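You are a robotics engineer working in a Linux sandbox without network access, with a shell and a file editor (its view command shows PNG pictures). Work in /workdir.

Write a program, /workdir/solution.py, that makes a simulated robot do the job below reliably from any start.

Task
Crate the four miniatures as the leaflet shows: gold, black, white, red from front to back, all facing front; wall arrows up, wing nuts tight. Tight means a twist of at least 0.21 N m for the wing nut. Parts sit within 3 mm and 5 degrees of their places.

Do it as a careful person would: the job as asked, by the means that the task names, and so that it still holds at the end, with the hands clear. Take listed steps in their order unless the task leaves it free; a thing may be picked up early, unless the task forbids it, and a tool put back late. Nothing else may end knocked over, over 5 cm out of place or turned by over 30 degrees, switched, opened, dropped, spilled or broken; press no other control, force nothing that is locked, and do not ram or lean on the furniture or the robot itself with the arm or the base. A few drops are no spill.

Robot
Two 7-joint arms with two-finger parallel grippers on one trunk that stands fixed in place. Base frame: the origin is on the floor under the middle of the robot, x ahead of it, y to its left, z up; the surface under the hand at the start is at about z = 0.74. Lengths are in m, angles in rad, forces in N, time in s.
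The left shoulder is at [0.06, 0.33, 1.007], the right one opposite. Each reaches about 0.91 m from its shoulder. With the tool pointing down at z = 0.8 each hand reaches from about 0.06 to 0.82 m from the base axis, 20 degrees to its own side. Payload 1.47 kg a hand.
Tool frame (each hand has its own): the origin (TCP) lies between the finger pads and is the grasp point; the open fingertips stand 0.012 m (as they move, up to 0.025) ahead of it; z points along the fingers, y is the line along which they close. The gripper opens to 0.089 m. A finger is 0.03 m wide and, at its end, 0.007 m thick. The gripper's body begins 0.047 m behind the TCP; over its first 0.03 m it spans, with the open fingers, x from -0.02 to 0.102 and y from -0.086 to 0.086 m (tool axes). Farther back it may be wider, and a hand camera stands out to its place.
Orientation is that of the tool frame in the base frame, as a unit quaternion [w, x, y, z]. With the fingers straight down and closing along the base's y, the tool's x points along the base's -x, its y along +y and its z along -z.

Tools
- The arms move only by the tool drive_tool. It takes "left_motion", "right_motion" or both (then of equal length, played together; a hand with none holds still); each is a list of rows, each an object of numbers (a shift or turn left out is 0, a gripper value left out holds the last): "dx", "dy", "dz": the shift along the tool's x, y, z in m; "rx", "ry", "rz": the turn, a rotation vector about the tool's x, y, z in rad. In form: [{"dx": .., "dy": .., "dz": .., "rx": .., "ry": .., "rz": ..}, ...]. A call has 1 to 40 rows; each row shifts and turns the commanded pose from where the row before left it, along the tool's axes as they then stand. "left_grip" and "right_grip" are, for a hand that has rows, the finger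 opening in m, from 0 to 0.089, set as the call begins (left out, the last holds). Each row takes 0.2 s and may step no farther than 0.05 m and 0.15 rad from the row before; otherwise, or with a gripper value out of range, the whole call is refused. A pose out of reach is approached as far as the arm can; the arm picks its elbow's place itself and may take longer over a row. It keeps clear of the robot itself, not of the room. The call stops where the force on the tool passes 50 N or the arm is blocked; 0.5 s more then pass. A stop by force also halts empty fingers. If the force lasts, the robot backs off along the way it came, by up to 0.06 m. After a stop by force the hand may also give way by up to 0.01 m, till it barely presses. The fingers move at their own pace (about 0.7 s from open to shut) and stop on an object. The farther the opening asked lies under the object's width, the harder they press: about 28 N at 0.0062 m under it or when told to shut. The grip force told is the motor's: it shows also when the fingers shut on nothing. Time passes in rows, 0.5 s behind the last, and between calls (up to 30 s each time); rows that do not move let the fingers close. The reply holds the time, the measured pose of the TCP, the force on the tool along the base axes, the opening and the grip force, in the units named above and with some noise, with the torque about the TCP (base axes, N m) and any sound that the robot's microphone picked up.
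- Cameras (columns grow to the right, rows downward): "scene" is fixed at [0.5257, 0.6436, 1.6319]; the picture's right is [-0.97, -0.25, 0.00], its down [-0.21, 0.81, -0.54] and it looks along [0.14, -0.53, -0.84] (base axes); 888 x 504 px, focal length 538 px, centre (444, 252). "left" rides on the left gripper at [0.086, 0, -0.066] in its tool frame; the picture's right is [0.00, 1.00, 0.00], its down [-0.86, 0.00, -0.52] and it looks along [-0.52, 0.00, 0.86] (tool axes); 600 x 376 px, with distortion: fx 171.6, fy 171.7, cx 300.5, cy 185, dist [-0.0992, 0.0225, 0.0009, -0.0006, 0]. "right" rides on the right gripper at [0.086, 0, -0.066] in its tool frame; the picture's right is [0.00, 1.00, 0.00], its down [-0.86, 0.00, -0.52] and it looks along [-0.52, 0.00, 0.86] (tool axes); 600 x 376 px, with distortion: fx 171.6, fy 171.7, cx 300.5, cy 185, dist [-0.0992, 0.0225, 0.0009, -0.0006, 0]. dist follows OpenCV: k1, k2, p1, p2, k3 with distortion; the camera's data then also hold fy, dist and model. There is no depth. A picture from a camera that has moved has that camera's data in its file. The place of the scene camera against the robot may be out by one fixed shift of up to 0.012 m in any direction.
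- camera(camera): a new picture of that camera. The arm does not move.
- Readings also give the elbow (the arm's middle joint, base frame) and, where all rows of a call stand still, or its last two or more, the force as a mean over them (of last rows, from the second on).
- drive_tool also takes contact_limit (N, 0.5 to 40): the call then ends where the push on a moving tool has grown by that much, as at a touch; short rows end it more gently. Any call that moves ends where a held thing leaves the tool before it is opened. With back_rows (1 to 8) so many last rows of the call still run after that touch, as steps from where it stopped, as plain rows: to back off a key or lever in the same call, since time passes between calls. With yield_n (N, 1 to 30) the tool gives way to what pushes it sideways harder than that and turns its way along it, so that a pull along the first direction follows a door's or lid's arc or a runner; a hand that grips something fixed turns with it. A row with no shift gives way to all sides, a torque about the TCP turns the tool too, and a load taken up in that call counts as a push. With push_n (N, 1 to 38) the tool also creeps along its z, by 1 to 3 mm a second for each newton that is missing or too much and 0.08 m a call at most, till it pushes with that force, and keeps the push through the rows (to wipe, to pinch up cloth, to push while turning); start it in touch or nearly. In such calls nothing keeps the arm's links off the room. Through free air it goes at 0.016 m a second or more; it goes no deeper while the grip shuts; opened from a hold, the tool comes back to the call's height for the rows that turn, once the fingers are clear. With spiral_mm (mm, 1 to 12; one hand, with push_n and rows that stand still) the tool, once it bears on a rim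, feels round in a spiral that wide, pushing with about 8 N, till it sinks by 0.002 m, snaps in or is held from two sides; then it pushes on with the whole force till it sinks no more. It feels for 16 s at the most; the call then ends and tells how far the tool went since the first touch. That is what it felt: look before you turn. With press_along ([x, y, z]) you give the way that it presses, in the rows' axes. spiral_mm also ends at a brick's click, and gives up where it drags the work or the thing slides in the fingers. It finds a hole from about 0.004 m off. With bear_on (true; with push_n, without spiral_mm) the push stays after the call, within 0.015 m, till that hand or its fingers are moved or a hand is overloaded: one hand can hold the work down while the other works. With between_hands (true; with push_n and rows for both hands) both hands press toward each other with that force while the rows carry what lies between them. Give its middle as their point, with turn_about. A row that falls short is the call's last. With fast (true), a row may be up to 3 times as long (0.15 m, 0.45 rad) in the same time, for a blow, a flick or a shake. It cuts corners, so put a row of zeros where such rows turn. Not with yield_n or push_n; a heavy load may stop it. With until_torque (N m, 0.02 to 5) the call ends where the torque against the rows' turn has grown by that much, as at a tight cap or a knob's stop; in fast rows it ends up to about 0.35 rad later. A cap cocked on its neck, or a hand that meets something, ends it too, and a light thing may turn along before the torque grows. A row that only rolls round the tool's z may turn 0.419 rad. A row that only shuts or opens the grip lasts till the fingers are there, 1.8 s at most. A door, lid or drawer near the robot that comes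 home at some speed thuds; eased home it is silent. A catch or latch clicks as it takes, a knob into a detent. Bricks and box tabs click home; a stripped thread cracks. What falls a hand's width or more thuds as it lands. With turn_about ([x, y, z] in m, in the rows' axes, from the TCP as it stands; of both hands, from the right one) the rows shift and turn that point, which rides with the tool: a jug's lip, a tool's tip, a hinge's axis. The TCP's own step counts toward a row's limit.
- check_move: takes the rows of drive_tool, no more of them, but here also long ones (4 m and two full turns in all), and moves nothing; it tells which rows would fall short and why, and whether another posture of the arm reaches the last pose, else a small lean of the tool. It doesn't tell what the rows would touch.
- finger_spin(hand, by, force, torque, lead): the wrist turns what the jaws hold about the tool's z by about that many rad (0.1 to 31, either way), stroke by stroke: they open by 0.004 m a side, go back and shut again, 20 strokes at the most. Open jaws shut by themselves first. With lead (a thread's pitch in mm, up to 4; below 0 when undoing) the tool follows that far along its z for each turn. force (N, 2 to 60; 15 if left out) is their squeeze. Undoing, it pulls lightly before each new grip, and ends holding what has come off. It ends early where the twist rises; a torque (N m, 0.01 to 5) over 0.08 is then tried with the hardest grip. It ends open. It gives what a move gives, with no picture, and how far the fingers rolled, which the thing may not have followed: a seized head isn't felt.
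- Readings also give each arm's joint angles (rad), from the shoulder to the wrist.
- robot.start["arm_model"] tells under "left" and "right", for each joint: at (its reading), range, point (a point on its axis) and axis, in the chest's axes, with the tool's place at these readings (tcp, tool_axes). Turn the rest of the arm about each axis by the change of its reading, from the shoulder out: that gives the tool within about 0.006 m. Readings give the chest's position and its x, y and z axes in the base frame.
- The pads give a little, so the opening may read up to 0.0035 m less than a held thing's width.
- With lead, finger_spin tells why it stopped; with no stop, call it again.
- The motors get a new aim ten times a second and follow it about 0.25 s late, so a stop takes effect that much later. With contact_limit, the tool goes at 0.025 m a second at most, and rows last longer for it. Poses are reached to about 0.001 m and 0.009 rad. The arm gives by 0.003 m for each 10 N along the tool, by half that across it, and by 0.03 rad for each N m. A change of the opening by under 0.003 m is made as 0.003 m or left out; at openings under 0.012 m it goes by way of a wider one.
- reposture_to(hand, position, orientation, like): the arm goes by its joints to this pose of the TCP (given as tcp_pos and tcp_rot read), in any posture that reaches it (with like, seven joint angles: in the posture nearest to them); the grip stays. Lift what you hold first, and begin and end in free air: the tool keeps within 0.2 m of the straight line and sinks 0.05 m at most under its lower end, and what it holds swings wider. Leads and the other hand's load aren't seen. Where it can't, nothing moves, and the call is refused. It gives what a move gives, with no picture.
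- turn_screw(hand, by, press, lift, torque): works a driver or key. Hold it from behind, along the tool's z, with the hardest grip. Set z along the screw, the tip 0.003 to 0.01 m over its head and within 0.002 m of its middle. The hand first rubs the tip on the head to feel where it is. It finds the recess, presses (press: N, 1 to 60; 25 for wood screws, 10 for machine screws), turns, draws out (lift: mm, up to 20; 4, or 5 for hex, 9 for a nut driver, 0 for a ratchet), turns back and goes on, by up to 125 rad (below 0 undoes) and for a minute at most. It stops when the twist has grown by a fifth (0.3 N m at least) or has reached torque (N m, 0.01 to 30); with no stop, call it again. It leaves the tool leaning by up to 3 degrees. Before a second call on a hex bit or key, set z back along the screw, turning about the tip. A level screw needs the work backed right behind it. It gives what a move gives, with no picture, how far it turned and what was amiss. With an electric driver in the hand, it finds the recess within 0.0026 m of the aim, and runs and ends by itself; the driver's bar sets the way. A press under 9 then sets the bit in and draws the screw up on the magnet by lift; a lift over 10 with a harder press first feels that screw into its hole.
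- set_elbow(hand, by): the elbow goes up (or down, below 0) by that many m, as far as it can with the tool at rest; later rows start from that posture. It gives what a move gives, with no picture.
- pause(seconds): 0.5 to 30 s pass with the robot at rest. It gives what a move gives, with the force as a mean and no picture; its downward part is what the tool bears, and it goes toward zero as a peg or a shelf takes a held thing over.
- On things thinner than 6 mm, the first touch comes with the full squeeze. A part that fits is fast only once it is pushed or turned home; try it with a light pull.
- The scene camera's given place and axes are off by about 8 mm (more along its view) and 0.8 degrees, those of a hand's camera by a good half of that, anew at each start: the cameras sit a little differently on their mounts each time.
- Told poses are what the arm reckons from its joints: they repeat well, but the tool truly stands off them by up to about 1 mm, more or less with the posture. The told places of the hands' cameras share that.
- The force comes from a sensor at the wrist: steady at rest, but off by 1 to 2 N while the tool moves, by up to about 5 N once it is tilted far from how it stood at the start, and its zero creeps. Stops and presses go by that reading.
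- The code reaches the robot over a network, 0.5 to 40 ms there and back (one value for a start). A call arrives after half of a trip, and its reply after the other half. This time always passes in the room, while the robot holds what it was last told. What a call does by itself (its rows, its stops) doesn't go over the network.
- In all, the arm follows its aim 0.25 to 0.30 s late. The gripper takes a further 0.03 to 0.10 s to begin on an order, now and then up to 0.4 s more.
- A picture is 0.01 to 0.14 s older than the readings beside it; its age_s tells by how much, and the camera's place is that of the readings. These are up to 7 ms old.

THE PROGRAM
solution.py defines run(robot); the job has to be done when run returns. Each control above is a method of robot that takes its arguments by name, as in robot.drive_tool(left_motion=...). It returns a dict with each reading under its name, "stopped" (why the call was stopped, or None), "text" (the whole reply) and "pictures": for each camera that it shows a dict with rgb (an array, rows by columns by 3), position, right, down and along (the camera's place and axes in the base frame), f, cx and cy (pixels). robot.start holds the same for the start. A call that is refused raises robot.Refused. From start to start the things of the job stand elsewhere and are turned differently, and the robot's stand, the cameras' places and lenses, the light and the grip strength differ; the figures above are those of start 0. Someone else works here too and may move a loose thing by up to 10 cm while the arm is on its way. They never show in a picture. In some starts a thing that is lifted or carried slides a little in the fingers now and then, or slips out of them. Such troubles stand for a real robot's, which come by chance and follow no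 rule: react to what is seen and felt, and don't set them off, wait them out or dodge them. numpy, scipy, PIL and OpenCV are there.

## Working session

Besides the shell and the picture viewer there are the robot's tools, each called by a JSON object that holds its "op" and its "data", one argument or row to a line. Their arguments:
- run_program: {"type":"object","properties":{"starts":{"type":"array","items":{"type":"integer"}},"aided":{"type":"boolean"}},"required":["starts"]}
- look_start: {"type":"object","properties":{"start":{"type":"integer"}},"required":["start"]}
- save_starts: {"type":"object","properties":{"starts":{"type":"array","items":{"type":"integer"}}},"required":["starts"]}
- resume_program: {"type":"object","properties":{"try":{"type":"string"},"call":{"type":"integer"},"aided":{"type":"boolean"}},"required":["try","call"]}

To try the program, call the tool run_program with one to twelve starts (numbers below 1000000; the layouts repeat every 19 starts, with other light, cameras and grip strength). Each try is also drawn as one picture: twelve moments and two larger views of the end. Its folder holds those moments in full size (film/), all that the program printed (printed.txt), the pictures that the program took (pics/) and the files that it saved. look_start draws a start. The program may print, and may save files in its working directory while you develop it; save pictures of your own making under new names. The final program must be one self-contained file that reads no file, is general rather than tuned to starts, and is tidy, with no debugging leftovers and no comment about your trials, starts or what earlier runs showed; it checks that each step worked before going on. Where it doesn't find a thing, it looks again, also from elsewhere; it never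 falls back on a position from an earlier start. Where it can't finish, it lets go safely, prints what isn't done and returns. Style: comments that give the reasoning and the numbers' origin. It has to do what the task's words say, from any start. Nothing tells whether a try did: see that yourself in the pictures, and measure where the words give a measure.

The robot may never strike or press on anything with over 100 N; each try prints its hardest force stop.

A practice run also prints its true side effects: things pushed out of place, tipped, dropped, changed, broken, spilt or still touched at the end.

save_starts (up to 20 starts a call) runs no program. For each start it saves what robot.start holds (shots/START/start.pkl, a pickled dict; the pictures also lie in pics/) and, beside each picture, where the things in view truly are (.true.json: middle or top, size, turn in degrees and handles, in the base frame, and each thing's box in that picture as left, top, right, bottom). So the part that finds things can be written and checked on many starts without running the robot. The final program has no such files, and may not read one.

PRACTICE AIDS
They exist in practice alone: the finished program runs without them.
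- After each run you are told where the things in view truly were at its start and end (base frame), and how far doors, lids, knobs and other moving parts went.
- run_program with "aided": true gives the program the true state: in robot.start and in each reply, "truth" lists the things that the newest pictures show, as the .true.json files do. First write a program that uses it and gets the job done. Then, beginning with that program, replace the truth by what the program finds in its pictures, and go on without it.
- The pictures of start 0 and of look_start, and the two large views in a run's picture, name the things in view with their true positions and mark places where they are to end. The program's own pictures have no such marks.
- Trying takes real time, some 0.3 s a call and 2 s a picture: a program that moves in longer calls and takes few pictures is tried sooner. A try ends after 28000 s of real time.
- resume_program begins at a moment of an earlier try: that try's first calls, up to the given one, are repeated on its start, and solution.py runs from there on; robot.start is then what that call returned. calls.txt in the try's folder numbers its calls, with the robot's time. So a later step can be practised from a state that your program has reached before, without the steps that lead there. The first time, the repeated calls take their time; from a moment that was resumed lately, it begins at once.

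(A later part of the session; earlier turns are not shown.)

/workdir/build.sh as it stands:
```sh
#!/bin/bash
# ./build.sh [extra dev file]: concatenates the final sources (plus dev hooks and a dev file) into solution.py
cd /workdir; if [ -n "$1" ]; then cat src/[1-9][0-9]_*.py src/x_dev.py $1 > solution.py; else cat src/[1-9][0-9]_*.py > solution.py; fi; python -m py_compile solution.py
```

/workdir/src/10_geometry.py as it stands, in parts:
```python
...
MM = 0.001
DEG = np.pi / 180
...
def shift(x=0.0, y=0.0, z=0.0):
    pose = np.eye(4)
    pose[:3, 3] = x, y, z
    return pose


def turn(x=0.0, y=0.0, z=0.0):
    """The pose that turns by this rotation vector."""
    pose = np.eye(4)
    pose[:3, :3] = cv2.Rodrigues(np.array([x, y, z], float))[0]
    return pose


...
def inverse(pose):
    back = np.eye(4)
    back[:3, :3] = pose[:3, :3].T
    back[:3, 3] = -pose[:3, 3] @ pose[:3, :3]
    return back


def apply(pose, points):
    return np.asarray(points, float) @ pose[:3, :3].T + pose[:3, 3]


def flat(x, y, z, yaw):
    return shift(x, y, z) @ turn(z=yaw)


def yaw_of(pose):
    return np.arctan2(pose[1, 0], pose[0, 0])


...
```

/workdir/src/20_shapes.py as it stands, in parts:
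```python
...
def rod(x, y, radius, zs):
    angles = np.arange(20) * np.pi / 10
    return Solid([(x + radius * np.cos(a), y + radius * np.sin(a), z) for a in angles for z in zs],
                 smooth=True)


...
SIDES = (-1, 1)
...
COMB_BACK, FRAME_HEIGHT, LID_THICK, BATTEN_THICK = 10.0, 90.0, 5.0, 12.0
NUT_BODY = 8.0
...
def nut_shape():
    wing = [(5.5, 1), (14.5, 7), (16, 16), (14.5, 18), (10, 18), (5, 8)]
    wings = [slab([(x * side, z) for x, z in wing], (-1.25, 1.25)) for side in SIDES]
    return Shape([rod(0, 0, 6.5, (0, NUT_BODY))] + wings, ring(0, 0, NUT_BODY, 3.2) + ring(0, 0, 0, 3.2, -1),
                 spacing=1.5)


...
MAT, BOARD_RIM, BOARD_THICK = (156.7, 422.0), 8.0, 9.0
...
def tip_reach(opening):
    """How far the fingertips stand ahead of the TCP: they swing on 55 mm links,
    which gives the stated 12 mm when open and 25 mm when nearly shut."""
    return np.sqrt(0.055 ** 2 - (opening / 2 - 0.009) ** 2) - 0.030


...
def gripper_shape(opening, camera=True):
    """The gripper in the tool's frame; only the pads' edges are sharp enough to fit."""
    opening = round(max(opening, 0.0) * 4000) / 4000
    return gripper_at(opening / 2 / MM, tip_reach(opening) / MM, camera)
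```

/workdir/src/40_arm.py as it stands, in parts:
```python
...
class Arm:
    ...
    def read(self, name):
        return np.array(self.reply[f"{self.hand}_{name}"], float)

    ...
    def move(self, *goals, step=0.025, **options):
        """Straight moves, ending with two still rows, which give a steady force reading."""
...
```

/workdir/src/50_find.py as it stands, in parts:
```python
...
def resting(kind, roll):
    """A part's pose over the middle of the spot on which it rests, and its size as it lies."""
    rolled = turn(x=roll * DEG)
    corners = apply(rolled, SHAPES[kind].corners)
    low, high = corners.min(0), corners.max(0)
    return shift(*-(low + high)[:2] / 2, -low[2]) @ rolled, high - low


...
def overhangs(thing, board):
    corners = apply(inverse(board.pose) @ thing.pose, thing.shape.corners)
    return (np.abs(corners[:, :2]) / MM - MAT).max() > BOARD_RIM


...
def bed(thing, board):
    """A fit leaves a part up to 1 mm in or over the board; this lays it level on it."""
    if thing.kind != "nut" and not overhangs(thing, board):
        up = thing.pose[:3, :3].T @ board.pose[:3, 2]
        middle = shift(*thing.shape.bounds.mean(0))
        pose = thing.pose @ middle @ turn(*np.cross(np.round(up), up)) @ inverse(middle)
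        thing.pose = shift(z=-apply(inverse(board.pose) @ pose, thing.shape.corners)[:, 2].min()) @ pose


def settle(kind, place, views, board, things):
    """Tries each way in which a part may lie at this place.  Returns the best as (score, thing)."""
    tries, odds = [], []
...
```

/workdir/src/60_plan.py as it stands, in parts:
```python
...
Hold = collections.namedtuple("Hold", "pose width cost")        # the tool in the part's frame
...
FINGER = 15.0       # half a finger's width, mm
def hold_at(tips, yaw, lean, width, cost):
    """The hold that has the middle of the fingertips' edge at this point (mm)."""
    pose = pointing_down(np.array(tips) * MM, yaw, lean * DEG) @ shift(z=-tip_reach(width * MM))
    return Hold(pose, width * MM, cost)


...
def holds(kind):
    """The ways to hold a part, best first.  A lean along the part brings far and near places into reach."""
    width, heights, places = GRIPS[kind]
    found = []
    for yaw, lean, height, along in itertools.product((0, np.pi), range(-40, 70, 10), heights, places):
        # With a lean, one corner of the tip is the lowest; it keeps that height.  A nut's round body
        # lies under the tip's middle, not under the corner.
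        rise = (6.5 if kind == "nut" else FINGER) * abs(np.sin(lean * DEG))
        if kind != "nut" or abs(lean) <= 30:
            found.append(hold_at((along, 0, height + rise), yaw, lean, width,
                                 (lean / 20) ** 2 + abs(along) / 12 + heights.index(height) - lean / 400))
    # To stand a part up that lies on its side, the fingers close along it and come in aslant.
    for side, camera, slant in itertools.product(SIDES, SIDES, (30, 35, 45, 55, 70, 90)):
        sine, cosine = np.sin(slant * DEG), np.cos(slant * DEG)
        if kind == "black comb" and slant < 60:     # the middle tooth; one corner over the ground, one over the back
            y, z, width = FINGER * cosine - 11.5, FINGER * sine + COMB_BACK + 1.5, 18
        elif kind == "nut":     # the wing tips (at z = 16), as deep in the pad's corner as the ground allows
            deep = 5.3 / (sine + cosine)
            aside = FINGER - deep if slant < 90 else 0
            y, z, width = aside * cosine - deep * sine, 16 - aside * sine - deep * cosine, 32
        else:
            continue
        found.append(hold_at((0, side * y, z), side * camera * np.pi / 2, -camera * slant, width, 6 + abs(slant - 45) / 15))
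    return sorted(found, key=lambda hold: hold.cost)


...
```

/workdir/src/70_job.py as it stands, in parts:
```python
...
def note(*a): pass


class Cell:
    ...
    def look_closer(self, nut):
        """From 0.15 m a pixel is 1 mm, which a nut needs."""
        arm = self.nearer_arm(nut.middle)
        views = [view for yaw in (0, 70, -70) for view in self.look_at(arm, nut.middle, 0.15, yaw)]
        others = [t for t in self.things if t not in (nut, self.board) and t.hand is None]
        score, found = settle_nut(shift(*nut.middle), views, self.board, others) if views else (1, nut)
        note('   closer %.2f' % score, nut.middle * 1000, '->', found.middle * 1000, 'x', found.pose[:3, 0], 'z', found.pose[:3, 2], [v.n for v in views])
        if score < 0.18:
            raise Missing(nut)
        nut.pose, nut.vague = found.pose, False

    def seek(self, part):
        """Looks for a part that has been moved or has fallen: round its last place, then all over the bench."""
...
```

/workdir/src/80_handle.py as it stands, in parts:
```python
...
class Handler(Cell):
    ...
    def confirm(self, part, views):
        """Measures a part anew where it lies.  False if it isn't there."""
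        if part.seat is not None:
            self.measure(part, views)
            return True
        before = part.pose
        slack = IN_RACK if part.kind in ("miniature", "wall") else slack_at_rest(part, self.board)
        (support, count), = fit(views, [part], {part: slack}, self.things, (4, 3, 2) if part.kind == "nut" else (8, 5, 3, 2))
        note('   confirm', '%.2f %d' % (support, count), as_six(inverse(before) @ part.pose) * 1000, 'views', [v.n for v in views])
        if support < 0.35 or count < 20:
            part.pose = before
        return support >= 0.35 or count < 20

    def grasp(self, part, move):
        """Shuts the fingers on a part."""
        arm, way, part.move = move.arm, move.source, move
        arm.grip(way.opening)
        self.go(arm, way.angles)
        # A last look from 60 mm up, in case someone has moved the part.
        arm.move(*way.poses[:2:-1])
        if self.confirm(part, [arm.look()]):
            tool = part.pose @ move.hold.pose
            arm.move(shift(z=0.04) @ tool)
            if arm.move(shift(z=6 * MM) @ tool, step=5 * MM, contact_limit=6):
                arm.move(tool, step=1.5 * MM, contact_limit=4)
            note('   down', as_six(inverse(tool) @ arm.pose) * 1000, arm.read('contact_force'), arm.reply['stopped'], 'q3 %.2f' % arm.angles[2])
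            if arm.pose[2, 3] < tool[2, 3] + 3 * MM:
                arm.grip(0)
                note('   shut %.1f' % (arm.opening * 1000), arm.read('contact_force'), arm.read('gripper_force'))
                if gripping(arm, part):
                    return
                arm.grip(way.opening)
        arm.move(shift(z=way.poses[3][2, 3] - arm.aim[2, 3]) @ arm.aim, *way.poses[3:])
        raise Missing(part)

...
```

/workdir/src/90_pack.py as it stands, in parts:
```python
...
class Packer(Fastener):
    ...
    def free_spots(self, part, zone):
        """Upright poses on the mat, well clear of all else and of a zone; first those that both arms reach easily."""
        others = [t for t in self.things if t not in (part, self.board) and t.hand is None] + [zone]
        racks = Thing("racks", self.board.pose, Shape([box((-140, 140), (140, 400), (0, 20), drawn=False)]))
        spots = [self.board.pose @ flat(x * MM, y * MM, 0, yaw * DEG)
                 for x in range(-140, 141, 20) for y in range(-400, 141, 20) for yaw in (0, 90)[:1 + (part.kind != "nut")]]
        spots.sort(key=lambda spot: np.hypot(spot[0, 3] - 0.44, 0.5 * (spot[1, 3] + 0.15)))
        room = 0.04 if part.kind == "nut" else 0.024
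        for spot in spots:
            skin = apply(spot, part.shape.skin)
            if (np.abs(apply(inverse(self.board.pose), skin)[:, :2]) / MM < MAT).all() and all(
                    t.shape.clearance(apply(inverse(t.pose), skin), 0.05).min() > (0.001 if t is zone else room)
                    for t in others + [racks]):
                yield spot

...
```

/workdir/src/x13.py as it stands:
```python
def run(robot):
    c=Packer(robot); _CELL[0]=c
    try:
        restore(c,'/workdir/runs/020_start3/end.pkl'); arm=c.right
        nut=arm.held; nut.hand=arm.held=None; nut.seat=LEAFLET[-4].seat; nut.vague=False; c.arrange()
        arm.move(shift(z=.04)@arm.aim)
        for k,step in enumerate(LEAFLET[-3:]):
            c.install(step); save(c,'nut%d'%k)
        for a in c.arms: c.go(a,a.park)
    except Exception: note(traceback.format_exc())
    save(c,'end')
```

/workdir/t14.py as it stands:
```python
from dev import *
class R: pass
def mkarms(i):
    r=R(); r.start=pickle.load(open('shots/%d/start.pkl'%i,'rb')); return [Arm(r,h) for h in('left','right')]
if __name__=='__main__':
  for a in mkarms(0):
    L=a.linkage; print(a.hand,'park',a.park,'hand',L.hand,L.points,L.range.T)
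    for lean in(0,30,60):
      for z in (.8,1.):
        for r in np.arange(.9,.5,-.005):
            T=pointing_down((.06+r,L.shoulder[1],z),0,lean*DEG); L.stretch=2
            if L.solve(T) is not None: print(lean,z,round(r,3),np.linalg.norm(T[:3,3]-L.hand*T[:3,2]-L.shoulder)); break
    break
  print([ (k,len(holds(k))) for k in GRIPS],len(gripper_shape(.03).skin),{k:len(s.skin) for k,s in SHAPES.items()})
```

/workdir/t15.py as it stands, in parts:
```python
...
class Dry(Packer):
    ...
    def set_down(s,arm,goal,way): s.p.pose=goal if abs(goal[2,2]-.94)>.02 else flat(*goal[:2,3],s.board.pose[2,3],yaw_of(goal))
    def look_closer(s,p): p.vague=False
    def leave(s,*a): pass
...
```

```bash
cd /workdir && python - <<'EOF'
def sub(path,a,b):
    s=open(path).read(); assert s.count(a)==1,(path,a); open(path,'w').write(s.replace(a,b))
sub('src/50_find.py','''    """A fit leaves a part up to 1 mm in or over the board; this lays it level on it."""
    if thing.kind != "nut" and not overhangs(thing, board):
''','''    """A fit leaves a part up to 1 mm in or over the board; this lays it level on it.
    A nut's body lies on the board or on the bench; if it has rolled onto a wing, level jaws still take it."""
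    if thing.kind == "nut":
        pose = inverse(board.pose) @ thing.pose
        (x, y, _), body = apply(pose, [(0, 0, 9 * MM), (0, 0, NUT_BODY / 2 * MM)])
        ground = -BOARD_THICK * MM * ((np.abs(body[:2]) / MM - MAT).max() > BOARD_RIM)
        roll, yaw = (0, yaw_of(pose)) if pose[2, 2] > 0.7 else (90, np.arctan2(pose[0, 2], -pose[1, 2]))
        thing.pose = board.pose @ flat(x, y, ground, yaw) @ resting("nut", roll)[0]
    elif not overhangs(thing, board):
''')
sub('src/20_shapes.py','rod(0, 0, 6.5, (0, NUT_BODY))','rod(0, 0, 6.8, (0, NUT_BODY))')
sub('src/70_job.py','''        nut.pose, nut.vague = found.pose, False
''','''        nut.pose, nut.vague = found.pose, False
        bed(nut, self.board)
''')
sub('src/80_handle.py','''            part.pose = before
        return support >= 0.35 or count < 20
''','''            part.pose = before
        if part.kind == "nut":
            bed(part, self.board)
        return support >= 0.35 or count < 20
''')
sub('src/80_handle.py','''            if arm.move(shift(z=6 * MM) @ tool, step=5 * MM, contact_limit=6):
                arm.move(tool, step=1.5 * MM, contact_limit=4)
''','''            # A lying nut's lower wing may touch the ground, so the fingers feel for that and stay just over it.
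            feel = 2.5 * MM * (part.kind == "nut" and part.pose[2, 2] < 0.7)
            if arm.move(shift(z=6 * MM) @ tool, step=5 * MM, contact_limit=6):
                if not arm.move(shift(z=-feel) @ tool, step=MM, contact_limit=4) and feel:
                    note('   ground', (arm.pose[:3, 3] - tool[:3, 3]) * 1000, arm.read('contact_force'))
                    arm.move(shift(z=MM) @ arm.aim)
''')
sub('src/60_plan.py','''    for side, camera, slant in itertools.product(SIDES, SIDES, (30, 35, 45, 55, 70, 90)):
        sine, cosine = np.sin(slant * DEG), np.cos(slant * DEG)
        if kind == "black comb" and slant < 60:     # the middle tooth; one corner over the ground, one over the back
            y, z, width = FINGER * cosine - 11.5, FINGER * sine + COMB_BACK + 1.5, 18
        elif kind == "nut":     # the wing tips (at z = 16), as deep in the pad's corner as the ground allows
            deep = 5.3 / (sine + cosine)
            aside = FINGER - deep if slant < 90 else 0
            y, z, width = aside * cosine - deep * sine, 16 - aside * sine - deep * cosine, 32
        else:
            continue
        found.append(hold_at((0, side * y, z), side * camera * np.pi / 2, -camera * slant, width, 6 + abs(slant - 45) / 15))
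''','''    for side, camera, slant in itertools.product(SIDES, SIDES, (35, 45, 55)):
        sine, cosine = np.sin(slant * DEG), np.cos(slant * DEG)
        if kind == "black comb":        # the middle tooth; one corner over the ground, one over the back
            y, z, width = FINGER * cosine - 11.5, FINGER * sine + COMB_BACK + 1.5, 18
        elif kind == "nut":     # the wing tips (at z = 16), as deep in the pad's corner as the ground allows
            deep = 5.3 / (sine + cosine)
            y, z, width = (FINGER - deep) * cosine - deep * sine, 16 - (FINGER - deep) * sine - deep * cosine, 32
        else:
            continue
        found.append(hold_at((0, side * y, z), side * camera * np.pi / 2, -camera * slant, width, 6 + abs(slant - 45) / 15))
    if kind == "nut":
        # Only to lay it elsewhere, from above: by the wing tips, end to end, or by the top of its body.
        for cost, (tips, yaw, width) in enumerate([((0, -5.3, 12), 90, 32), ((0, -5.3, 4), 90, 32), ((0, -5.3, 26), 90, 32),
                                                   ((0, -5.3, 9), 0, 18), ((0, 3.5, 4), 0, 8)]):
            for side in (0, 180):
                pose = turn(x=-np.pi / 2) @ hold_at(apply(turn(x=np.pi / 2), tips), (yaw + side) * DEG, 0, width, 0).pose
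                found.append(Hold(pose, width * MM, 8 + cost))
''')
sub('src/90_pack.py','''        spots.sort(key=lambda spot: np.hypot(spot[0, 3] - 0.44, 0.5 * (spot[1, 3] + 0.15)))
''','''        spots.sort(key=lambda spot: np.hypot(spot[0, 3] - 0.44, spot[1, 3] - self.crate.pose[1, 3] + 0.22))
''')
sub('t15.py',"def look_closer(s,p): p.vague=False","def look_closer(s,p): p.vague=False; bed(p,s.board)")
EOF
python - <<'EOF'
import os; os.chdir('/workdir')
exec(open('dev.py').read().split("def cam_pose")[0])
R=resting('nut',90)[0]
for h in holds('nut'):
    if h.cost>5.9:
        T=R@h.pose; g=gripper_shape(h.width); print('%.1f'%h.cost,'zdir',T[:3,2],'ydir',T[:3,1],'low %.1f'%(apply(T,g.corners)[:,2].min()*1e3),'tips',apply(h.pose,(0,0,tip_reach(h.width)))*1e3)
EOF
```

```text
6.0 zdir [0.   0.71 0.71] ydir [ 1. -0. -0.] low -157.3 tips [ 0.   -5.31  5.39]
6.0 zdir [-0.    0.71  0.71] ydir [-1. -0. -0.] low -157.3 tips [ 0.   -5.31  5.39]
6.0 zdir [-0.    0.71 -0.71] ydir [-1. -0. -0.] low 1.5 tips [0.   5.31 5.39]
6.0 zdir [ 0.    0.71 -0.71] ydir [ 1. -0. -0.] low 1.5 tips [0.   5.31 5.39]
6.7 zdir [0.   0.82 0.57] ydir [ 1. -0. -0.] low -138.8 tips [ 0.   -6.99  6.46]
6.7 zdir [0.   0.57 0.82] ydir [ 1. -0. -0.] low -170.6 tips [ 0.   -3.3   4.65]
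6.7 zdir [-0.    0.82  0.57] ydir [-1. -0. -0.] low -149.2 tips [ 0.   -6.99  6.46]
6.7 zdir [-0.    0.57  0.82] ydir [-1. -0. -0.] low -170.6 tips [ 0.   -3.3   4.65]
6.7 zdir [-0.    0.82 -0.57] ydir [-1. -0. -0.] low -16.4 tips [0.   6.99 6.46]
6.7 zdir [-0.    0.57 -0.82] ydir [-1. -0. -0.] low 1.5 tips [0.   3.3  4.65]
6.7 zdir [ 0.    0.82 -0.57] ydir [ 1. -0. -0.] low 1.5 tips [0.   6.99 6.46]
6.7 zdir [ 0.    0.57 -0.82] ydir [ 1. -0. -0.] low 1.5 tips [0.   3.3  4.65]
8.0 zdir [ 0. -0. -1.] ydir [ 1. -0.  0.] low 1.5 tips [ 0.  -5.3 12. ]
8.0 zdir [-0.  0. -1.] ydir [-1.  0.  0.] low 1.5 tips [ 0.  -5.3 12. ]
9.0 zdir [ 0. -0. -1.] ydir [ 1. -0.  0.] low 1.5 tips [ 0.  -5.3  4. ]
9.0 zdir [-0.  0. -1.] ydir [-1.  0.  0.] low 1.5 tips [ 0.  -5.3  4. ]
10.0 zdir [ 0. -0. -1.] ydir [ 1. -0.  0.] low 1.5 tips [ 0.  -5.3 26. ]
10.0 zdir [-0.  0. -1.] ydir [-1.  0.  0.] low 1.5 tips [ 0.  -5.3 26. ]
11.0 zdir [ 0. -0. -1.] ydir [ 0. -1.  0.] low 1.5 tips [ 0.  -5.3  9. ]
11.0 zdir [ 0.  0. -1.] ydir [0. 1. 0.] low 1.5 tips [ 0.  -5.3  9. ]
12.0 zdir [ 0. -0. -1.] ydir [ 0. -1.  0.] low 10.3 tips [0.  3.5 4. ]
12.0 zdir [ 0.  0. -1.] ydir [0. 1. 0.] low 10.3 tips [0.  3.5 4. ]
```

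```bash
cd /workdir && (python t15.py runs/012_start3 runs/012_start0 > /tmp/a.txt &  python t15.py runs/012_start9 runs/012_start8 runs/012_start12 > /tmp/b.txt; wait); grep -h "layout\|FAIL\|ASIDE nut" /tmp/a.txt /tmp/b.txt | cut -c1-110 | head -50; ./build.sh src/x13.py
```

```text
layout runs/012_start3
ASIDE nut True right cost 10.0 from [ 387.47 -490.57  746.02] to [ 446.97 -235.48  752.47]
ASIDE nut True right cost 6.0 from [ 429.5  -472.33  746.11] to [ 446.97 -235.48  752.47]
ASIDE nut True right cost 6.0 from [ 362.15 -391.02  754.78] to [ 446.97 -235.48  752.47]
layout runs/012_start0
ASIDE nut True right cost 6.7 from [ 517.86 -429.35  746.02] to [ 437.   -185.11  752.4 ]
ASIDE nut True right cost 6.7 from [ 598.75 -244.5   755.13] to [ 437.   -185.11  752.4 ]
ASIDE nut True right cost 10.0 from [ 594.02 -214.82  755.11] to [ 437.   -185.11  752.4 ]
ASIDE nut True right cost 10.0 from [ 495.74 -320.08  754.91] to [ 437.   -185.11  752.4 ]
layout runs/012_start9
ASIDE nut True right cost 10.0 from [ 635.33 -370.92  744.36] to [ 487.45 -133.73  751.28]
ASIDE nut True right cost 6.7 from [ 574.13 -175.61  753.53] to [ 487.45 -133.73  751.28]
ASIDE nut True right cost 6.0 from [ 562.6  -249.35  753.47] to [ 487.45 -133.73  751.28]
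ASIDE nut False right cost 11.0 from [ 598.66 -363.5   744.37] to [ 496.45 -133.73  753.58]
ASIDE nut True right cost 6.0 from [ 487.45 -133.73  753.58] to [ 487.45 -133.73  751.28]
layout runs/012_start8
ASIDE nut True right cost 6.0 from [ 330.43 -426.67  746.22] to [ 447.18 -184.38  752.83]
ASIDE nut True right cost 10.0 from [ 348.28 -242.39  755.02] to [ 447.18 -184.38  752.83]
ASIDE nut False right cost 8.0 from [ 364.49 -330.68  755.16] to [ 456.18 -184.37  755.14]
ASIDE nut True right cost 6.0 from [ 447.18 -184.38  755.13] to [ 447.18 -184.38  752.83]
layout runs/012_start12
ASIDE nut True right cost 6.0 from [ 455.79 -365.12  754.06] to [ 447.25 -234.42  751.68]
ASIDE nut True right cost 6.0 from [ 424.57 -309.55  754.01] to [ 447.25 -234.42  751.68]
ASIDE nut False right cost 12.0 from [ 531.2  -460.44  745.14] to [ 456.25 -234.41  753.98]
ASIDE nut True right cost 6.0 from [ 447.25 -234.41  753.98] to [ 447.25 -234.42  751.68]
```

{"op": "resume_program", "data": {
  "try": "020_start3",
  "call": 684
}}

```text
start 3: the program ran to its end; ended at 1562 s after 272 calls; force stops 0; side effects: crate nut3 is still touched; picture: runs/021_start3/film.png
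truly, at the start (base frame, m): gold framed miniature middle [0.467, 0.17, 0.794], turned -90.0 degrees; crate wall middle [0.547, 0.335, 0.805], turned -90.0 degrees; black framed miniature middle [0.307, 0.17, 0.794], turned -90.0 degrees; crate wall middle [0.467, 0.335, 0.805], turned -90.0 degrees; white framed miniature middle [0.547, 0.17, 0.794], turned -90.0 degrees; crate wall middle [0.387, 0.335, 0.805], turned -90.0 degrees; red framed miniature middle [0.387, 0.17, 0.794], turned -90.0 degrees; crate wall middle [0.307, 0.335, 0.805], turned -90.0 degrees; black foam comb middle [0.342, -0.15, 0.762], turned -90.0 degrees; blue foam comb middle [0.507, -0.15, 0.761], turned -90.0 degrees; lid batten middle [0.349, -0.015, 0.755], turned 0.0 degrees; black foam comb middle [0.265, -0.362, 0.762], turned -166.0 degrees; blue foam comb middle [0.507, -0.208, 0.761], turned -90.0 degrees; lid batten middle [0.297, -0.015, 0.755], turned 0.0 degrees; crate lid middle [0.487, -0.345, 0.763], turned -90.0 degrees; wing nut middle [0.431, -0.471, 0.747], turned -83.0 degrees
truly, at the end (base frame, m): crate wall middle [0.409, -0.015, 0.827], turned -90.0 degrees; crate wall middle [0.561, -0.016, 0.827], turned -90.0 degrees; lid batten middle [0.486, -0.095, 0.895], turned -90.0 degrees; lid batten middle [0.484, 0.065, 0.895], turned -90.0 degrees; crate lid middle [0.486, -0.016, 0.897], turned -90.0 degrees; wing nut middle [0.431, -0.471, 0.747], turned -83.0 degrees; wing nut middle [0.404, -0.096, 0.91], turned -47.0 degrees; wing nut middle [0.361, -0.389, 0.755], turned -55.0 degrees; wing nut middle [0.565, 0.065, 0.916], turned -34.0 degrees; crate base middle [0.485, -0.016, 0.831], turned -90.0 degrees; leaflet middle [0.76, -0.012, 0.873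], turned -82.0 degrees; crating job board middle [0.427, -0.015, 0.754], turned -90.0 degrees
```

```bash
cd /workdir; cut -c1-190 runs/021_start3/log.txt | head -90
```

```text
1090.0 cpu  0.4    closer 0.50 [ 387.97 -490.73  746.4 ] -> [ 387.98 -490.11  746.04] x [ 0.42 -0.91 -0.  ] z [-0.91 -0.42 -0.07] [0, 1, 2]
1099.6 cpu  0.8    closer 0.52 [ 430.49 -471.97  746.06] -> [ 430.02 -471.48  746.51] x [ 0.08 -1.   -0.05] z [-1.   -0.09  0.05] [3, 4, 5]
1110.9 cpu  1.2    closer 0.53 [ 362.28 -391.13  755.29] -> [ 360.78 -389.36  755.18] x [ 0.51 -0.82  0.27] z [-0.85 -0.53  0.01] [6, 7, 8]
1110.9 cpu  2.9 ASIDE nut True right cost 10.0 from [ 387.98 -490.11  746.16] to [ 447.06 -235.47  752.56]
1116.8 cpu  2.9    confirm 0.68 178 [-0.82 -1.31 -2.37 89.99 -3.4  -3.56] views [9]
1123.1 cpu  2.9    down [-0.37 -0.19  1.74 -0.3  -1.32  4.06] [-0.1  0.3  0.9] None q3 -0.01
1124.0 cpu  2.9    shut 31.9 [-0.8  3.   5.2] 27.5
1139.0 cpu  3.0    lowered [-0.04  0.62 -3.11] [ 0.1 -0.3 -0.3] q3 -0.05
1139.9 cpu  3.0    open [-0.1  0.1 -0.2]
1155.3 cpu  3.4    closer 0.61 [ 449.07 -237.04  757.88] -> [ 446.25 -235.23  757.29] x [ 0.71  0.71 -0.  ] z [ 0. -0.  1.] [10, 11, 12]
1155.3 cpu  3.7 MOVE nut None right cost 0.0 lean 0 open 0.017 0.017 11 5 from [ 446.25 -235.23  757.06]
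1162.8 cpu  3.8    confirm 0.67 136 [ -1.22  -0.38  -0.21   0.19  -0.1  -12.45] views [13]
1168.6 cpu  3.8    down [ 0.62  0.09  0.84 -0.81 -0.63 -2.56] [0.1 0.6 0.2] None q3 -0.00
1169.7 cpu  3.8    shut 2.8 [-1.   0.5  4.2] 24.8
1179.0 cpu  3.9    crate 0.74 400 0 [ 0.4  -0.22  0.29 -1.1   0.97 -1.1 ] views [14]
1181.5 cpu  4.1    crate 0.72 354 0 [-0.14 -0.22 -0.42  0.57  0.1  -2.18] views [15]
1190.5 cpu  4.1    stop [ 0.79 -0.33  1.54] [0.3 0.2 0.7]
1190.5 cpu  4.1    lowered [ 0.79 -0.33  1.54] [0.3 0.2 0.7] q3 0.05
1190.5 cpu  4.1    feel (0, 0)
1194.8 cpu  4.1    started [566.05  64.46 939.99] [0.1 0.6 2.6] [0.   0.03 0.01] 0.0031 None
1196.1 cpu  4.1    open [ 0.1  0.3 -0.2]
1205.4 cpu  4.1    fork blocked [ 0.45  1.09 47.3 ] [ 0.3  0.4 -0.9] stopped in row 3 (right hand): the force on the tool changed by as much as was asked; the commanded pose now lies on the 
1207.9 cpu  4.2    crate 0.70 410 0 [ 0.6   0.34  0.02 -1.03  0.8   1.3 ] views [16]
1209.2 cpu  4.2    fork blocked [-0.79 -1.49 50.62] [-0.3  0.   1. ] stopped in row 3 (right hand): the force on the tool changed by as much as was asked; the commanded pose now lies on the 
1212.5 cpu  4.3    crate 0.72 344 0 [-0.61  1.33 -0.39 -0.93  0.15 -3.78] views [17]
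1216.1 cpu  4.4    stroke 0.10 roll 0.69 1.85 [565.63  63.98 926.94] [0.5 0.3 0.6] [-0.04  0.02  0.  ] 0.0192 q3 -0.60 True
1223.0 cpu  4.4    fork blocked [ 0.85  0.58 50.65] [-0.3  0.3  0.5] stopped in row 3 (right hand): the force on the tool changed by as much as was asked; the commanded pose now lies on the 
1225.5 cpu  4.5    crate 0.69 343 0 [ 0.4  -1.48  0.14 -1.42  1.26  5.96] views [18]
1230.6 cpu  4.5    stroke 0.52 roll -1.35 1.85 [565.85  63.17 927.78] [ 0.1  0.2 -0.1] [-0.04  0.01 -0.02] 0.0189 q3 -0.61 True
1237.4 cpu  4.5    fork blocked [-0.02  0.43 49.89] [-0.2  0.7  0.1] stopped in row 3 (right hand): the force on the tool changed by as much as was asked; the commanded pose now lies on the 
1239.9 cpu  4.6    crate 0.71 410 0 [-0.27 -0.25  0.07 -0.56  0.65 -4.44] views [19]
1244.6 cpu  4.6    stroke 0.94 roll -1.35 1.85 [566.45  62.18 928.27] [-1.8  0.1 -0.4] [-0.06  0.03  0.01] 0.0192 q3 -0.62 True
1251.5 cpu  4.7    fork blocked [-0.01  0.55 48.62] [-0.4  0.6 -0.2] stopped in row 3 (right hand): the force on the tool changed by as much as was asked; the commanded pose now lies on the 
1254.0 cpu  4.8    crate 0.72 413 0 [-0.05 -0.4   0.48  0.63  0.48 -7.97] views [20]
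1258.6 cpu  4.8    stroke 1.36 roll -1.35 1.85 [567.37  60.5  929.57] [ 1.6 -0.5  0. ] [-0.09 -0.08  0.01] 0.0192 q3 -0.62 True
1265.5 cpu  4.8    fork blocked [ 0.91  0.56 49.89] [0.1 0.7 0.8] stopped in row 3 (right hand): the force on the tool changed by as much as was asked; the commanded pose now lies on the row
1268.0 cpu  4.9    crate 0.71 436 0 [-0.21  0.3   0.58  0.22  0.14 -0.53] views [21]
1273.1 cpu  4.9    stroke 1.78 roll -1.35 1.85 [566.56  61.   928.48] [2.6 1.3 0.6] [-0.1  -0.03  0.  ] 0.0192 q3 -0.62 True
1279.9 cpu  4.9    fork blocked [-0.12 -0.02 50.11] [0.1 0.5 0.5] stopped in row 2 (right hand): the force on the tool changed by as much as was asked; the commanded pose now lies on the row
1282.4 cpu  5.0    crate 0.70 436 0 [ 0.16  0.09  0.61 -0.42  0.88  0.44] views [22]
1287.5 cpu  5.1    stroke 2.20 roll -1.35 1.85 [567.22  61.72 928.28] [-0.6 -1.8  0.1] [-0.07  0.01  0.02] 0.0192 q3 -0.58 True
1294.3 cpu  5.1    fork blocked [ 0.1   0.31 50.  ] [0.  0.3 0.3] stopped in row 3 (right hand): the force on the tool changed by as much as was asked; the commanded pose now lies on the row
1296.8 cpu  5.2    crate 0.71 435 0 [-0.04 -0.07  0.53 -0.28  0.72  0.35] views [23]
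1301.8 cpu  5.2    stroke 2.62 roll -1.35 1.85 [567.03  61.63 928.28] [0.1 0.2 0. ] [-0.12 -0.02  0.  ] 0.0192 q3 -0.59 True
1308.8 cpu  5.2    fork blocked [ 0.52  0.44 49.85] [0.  0.5 0.5] stopped in row 3 (right hand): the force on the tool changed by as much as was asked; the commanded pose now lies on the row
1311.3 cpu  5.3    crate 0.70 434 0 [-0.13 -0.01  0.55 -0.02  0.6   0.03] views [24]
1316.4 cpu  5.3    stroke 3.04 roll -1.35 1.85 [567.13  61.82 927.65] [ 0.4 -0.4  0.3] [-0.14 -0.02  0.  ] 0.0192 q3 -0.63 True
1323.2 cpu  5.3    fork blocked [ 0.62  0.16 49.18] [-0.4  0.8  0.3] stopped in row 3 (right hand): the force on the tool changed by as much as was asked; the commanded pose now lies on the 
1325.7 cpu  5.5    crate 0.72 435 0 [ 0.11  0.13  0.59 -0.12  0.7   2.76] views [25]
1330.4 cpu  5.5    stroke 3.46 roll -1.35 1.85 [566.69  62.05 928.94] [ 0.2 -0.9  0.1] [-0.12 -0.01  0.01] 0.0192 q3 -0.63 True
1337.3 cpu  5.5    fork blocked [ 0.82  0.62 49.95] [-0.3  0.5  0.6] stopped in row 3 (right hand): the force on the tool changed by as much as was asked; the commanded pose now lies on the 
1339.8 cpu  5.6    crate 0.71 434 0 [-0.21 -0.11  0.47 -0.96  1.08  2.67] views [26]
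1345.2 cpu  5.6    stroke 3.88 roll -1.35 1.85 [566.04  61.71 928.22] [2.1 0.9 0.1] [-0.13 -0.06 -0.01] 0.0192 q3 -0.61 True
1352.2 cpu  5.6    fork blocked [ 0.38  0.83 49.34] [0.1 0.8 0. ] stopped in row 3 (right hand): the force on the tool changed by as much as was asked; the commanded pose now lies on the row
1354.8 cpu  5.8    crate 0.73 416 0 [-0.16 -0.09  0.61 -0.23  0.51 -3.96] views [27]
1359.4 cpu  5.8    stroke 4.30 roll -1.35 1.85 [567.    60.77 928.71] [ 1.9 -0.4  0. ] [-0.1  -0.07  0.  ] 0.0195 q3 -0.62 True
1366.3 cpu  5.8    fork blocked [ 0.28  0.24 48.69] [-0.3  0.7  0.1] stopped in row 3 (right hand): the force on the tool changed by as much as was asked; the commanded pose now lies on the 
1368.9 cpu  5.9    crate 0.72 434 0 [ 0.18 -0.04  0.5  -0.18  0.65  2.86] views [28]
1373.5 cpu  5.9    stroke 4.72 roll -1.35 1.85 [566.9   61.33 929.63] [1.6 0.6 0. ] [-0.17 -0.06 -0.01] 0.0192 q3 -0.62 True
1380.4 cpu  5.9    fork blocked [ 0.46  0.49 49.72] [-0.5  0.8  0. ] stopped in row 3 (right hand): the force on the tool changed by as much as was asked; the commanded pose now lies on the 
1383.0 cpu  6.0    crate 0.71 434 0 [-0.47  0.09  0.25 -0.78  0.73  0.23] views [29]
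1388.4 cpu  6.0    stroke 5.14 roll -1.35 1.85 [565.76  62.95 928.82] [ 1.   0.7 -0.2] [-0.08 -0.09  0.  ] 0.0192 q3 -0.60 True
1396.2 cpu  6.1    fork blocked [ 0.15  0.3  49.22] [-0.3  0.5 -0.2] stopped in row 3 (right hand): the force on the tool changed by as much as was asked; the commanded pose now lies on the 
1398.7 cpu  6.2    crate 0.73 419 0 [ 0.18 -0.17  0.53  0.06  0.28 -2.74] views [30]
1403.7 cpu  6.2    stroke 5.56 roll -1.35 1.85 [566.48  61.55 929.62] [1.4 0.2 0.3] [-0.1  -0.08 -0.01] 0.0192 q3 -0.60 True
1410.6 cpu  6.2    fork blocked [ 0.78  1.06 49.93] [-0.5  0.4  0.3] stopped in row 3 (right hand): the force on the tool changed by as much as was asked; the commanded pose now lies on the 
1413.1 cpu  6.3    crate 0.72 435 0 [-0.21 -0.04  0.39 -0.46  0.55  2.  ] views [31]
1418.2 cpu  6.3    stroke 5.98 roll -1.35 1.85 [566.42  61.32 927.93] [0.2 0.9 0.3] [-0.14 -0.09 -0.02] 0.0192 q3 -0.60 True
1425.1 cpu  6.3    fork blocked [ 0.43  0.82 49.35] [-0.7  0.8  0.1] stopped in row 3 (right hand): the force on the tool changed by as much as was asked; the commanded pose now lies on the 
1427.6 cpu  6.5    crate 0.72 436 0 [ 0.07  0.21  0.3  -0.65  0.72  1.02] views [32]
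1432.7 cpu  6.5    stroke 6.40 roll -1.35 1.85 [566.65  61.74 928.75] [0.9 1.1 0.4] [-0.08 -0.09 -0.01] 0.0192 q3 -0.59 True
1439.7 cpu  6.5    fork blocked [-0.01  0.08 47.08] [-0.4  0.7 -0.5] stopped in row 3 (right hand): the force on the tool changed by as much as was asked; the commanded pose now lies on the 
1442.2 cpu  6.6    crate 0.74 425 0 [-0.05 -0.24  0.47  0.04  0.33 -3.19] views [33]
1447.2 cpu  6.6    stroke 6.82 roll -1.35 1.85 [566.85  61.46 930.22] [-0.2  0.3  0. ] [-0.12 -0.05  0.  ] 0.0192 q3 -0.60 True
1454.2 cpu  6.6    fork blocked [ 0.1   0.45 49.2 ] [-0.4  0.3 -0.1] stopped in row 3 (right hand): the force on the tool changed by as much as was asked; the commanded pose now lies on the 
1456.7 cpu  6.8    crate 0.73 436 0 [-0.02  0.19  0.5  -0.2   0.53  0.62] views [34]
1461.3 cpu  6.8    stroke 7.24 roll -1.35 1.85 [567.14  61.44 928.87] [-1.2 -1.4 -0.2] [-0.16 -0.08  0.01] 0.0192 q3 -0.62 True
1468.2 cpu  6.8    fork blocked [ 0.49  0.56 49.65] [-0.5  1.  -0.2] stopped in row 3 (right hand): the force on the tool changed by as much as was asked; the commanded pose now lies on the 
1470.7 cpu  6.9    crate 0.70 412 0 [-0.22 -0.21  0.72  0.47  0.2  -3.55] views [35]
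1476.2 cpu  6.9    stroke 7.66 roll -1.35 1.85 [566.29  60.9  929.07] [1.7 1.  0.2] [-0.12 -0.08 -0.02] 0.0192 q3 -0.62 True
1483.0 cpu  6.9    fork blocked [ 0.29 -0.3  49.86] [-0.4  0.7  0.5] stopped in row 3 (right hand): the force on the tool changed by as much as was asked; the commanded pose now lies on the 
1485.5 cpu  7.1    crate 0.71 433 0 [ 0.13 -0.13  0.55  0.15  0.49  0.46] views [36]
1491.0 cpu  7.1    stroke 8.08 roll -1.35 1.85 [566.54  62.09 928.68] [-1.6  0.3  0.1] [-0.13  0.    0.01] 0.0195 q3 -0.58 True
1497.9 cpu  7.1    fork blocked [ 0.7   0.58 49.78] [-0.2  0.7  1.3] stopped in row 3 (right hand): the force on the tool changed by as much as was asked; the commanded pose now lies on the 
1500.4 cpu  7.3    crate 0.71 436 0 [-0.03  0.2   0.54 -0.09  0.57 -0.31] views [37]
1505.1 cpu  7.3    stroke 8.50 roll -1.35 1.85 [566.82  61.1  928.6 ] [0.9 1.4 0.1] [-0.1  -0.06 -0.01] 0.0192 q3 -0.59 True
1512.1 cpu  7.3    fork blocked [ 0.03  0.39 49.83] [-0.3  0.6  0.4] stopped in row 3 (right hand): the force on the tool changed by as much as was asked; the commanded pose now lies on the 
1514.6 cpu  7.5    crate 0.71 434 0 [-0.04 -0.14  0.48 -0.2   0.69  0.92] views [38]
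1519.3 cpu  7.5    stroke 8.93 roll -1.35 1.85 [566.69  61.54 928.82] [-0.5  0.6  0.1] [-0.15 -0.08  0.  ] 0.0192 q3 -0.60 True
1526.2 cpu  7.5    fork blocked [ 0.95  0.88 50.64] [0.1 0.4 0.1] stopped in row 3 (right hand): the force on the tool changed by as much as was asked; the commanded pose now lies on the row
```

```bash
cd /workdir && wc -l src/*.py && cat build.sh
```

```text
    82 src/10_geometry.py
   236 src/20_shapes.py
   211 src/30_fit.py
   210 src/40_arm.py
   330 src/50_find.py
   224 src/60_plan.py
   207 src/70_job.py
   333 src/80_handle.py
   132 src/90_pack.py
    11 src/x1.py
    11 src/x10.py
    34 src/x11.py
    30 src/x12.py
    21 src/x12b.py
    11 src/x13.py
    12 src/x2.py
    17 src/x3.py
    19 src/x4.py
    20 src/x5.py
    19 src/x6.py
    20 src/x7.py
    31 src/x8.py
     5 src/x9.py
    79 src/x_base.py
    25 src/x_dev.py
  2330 total
#!/bin/bash
# ./build.sh [extra dev file]: concatenates the final sources (plus dev hooks and a dev file) into solution.py
cd /workdir; if [ -n "$1" ]; then cat src/[1-9][0-9]_*.py src/x_dev.py $1 > solution.py; else cat src/[1-9][0-9]_*.py > solution.py; fi; python -m py_compile solution.py
```

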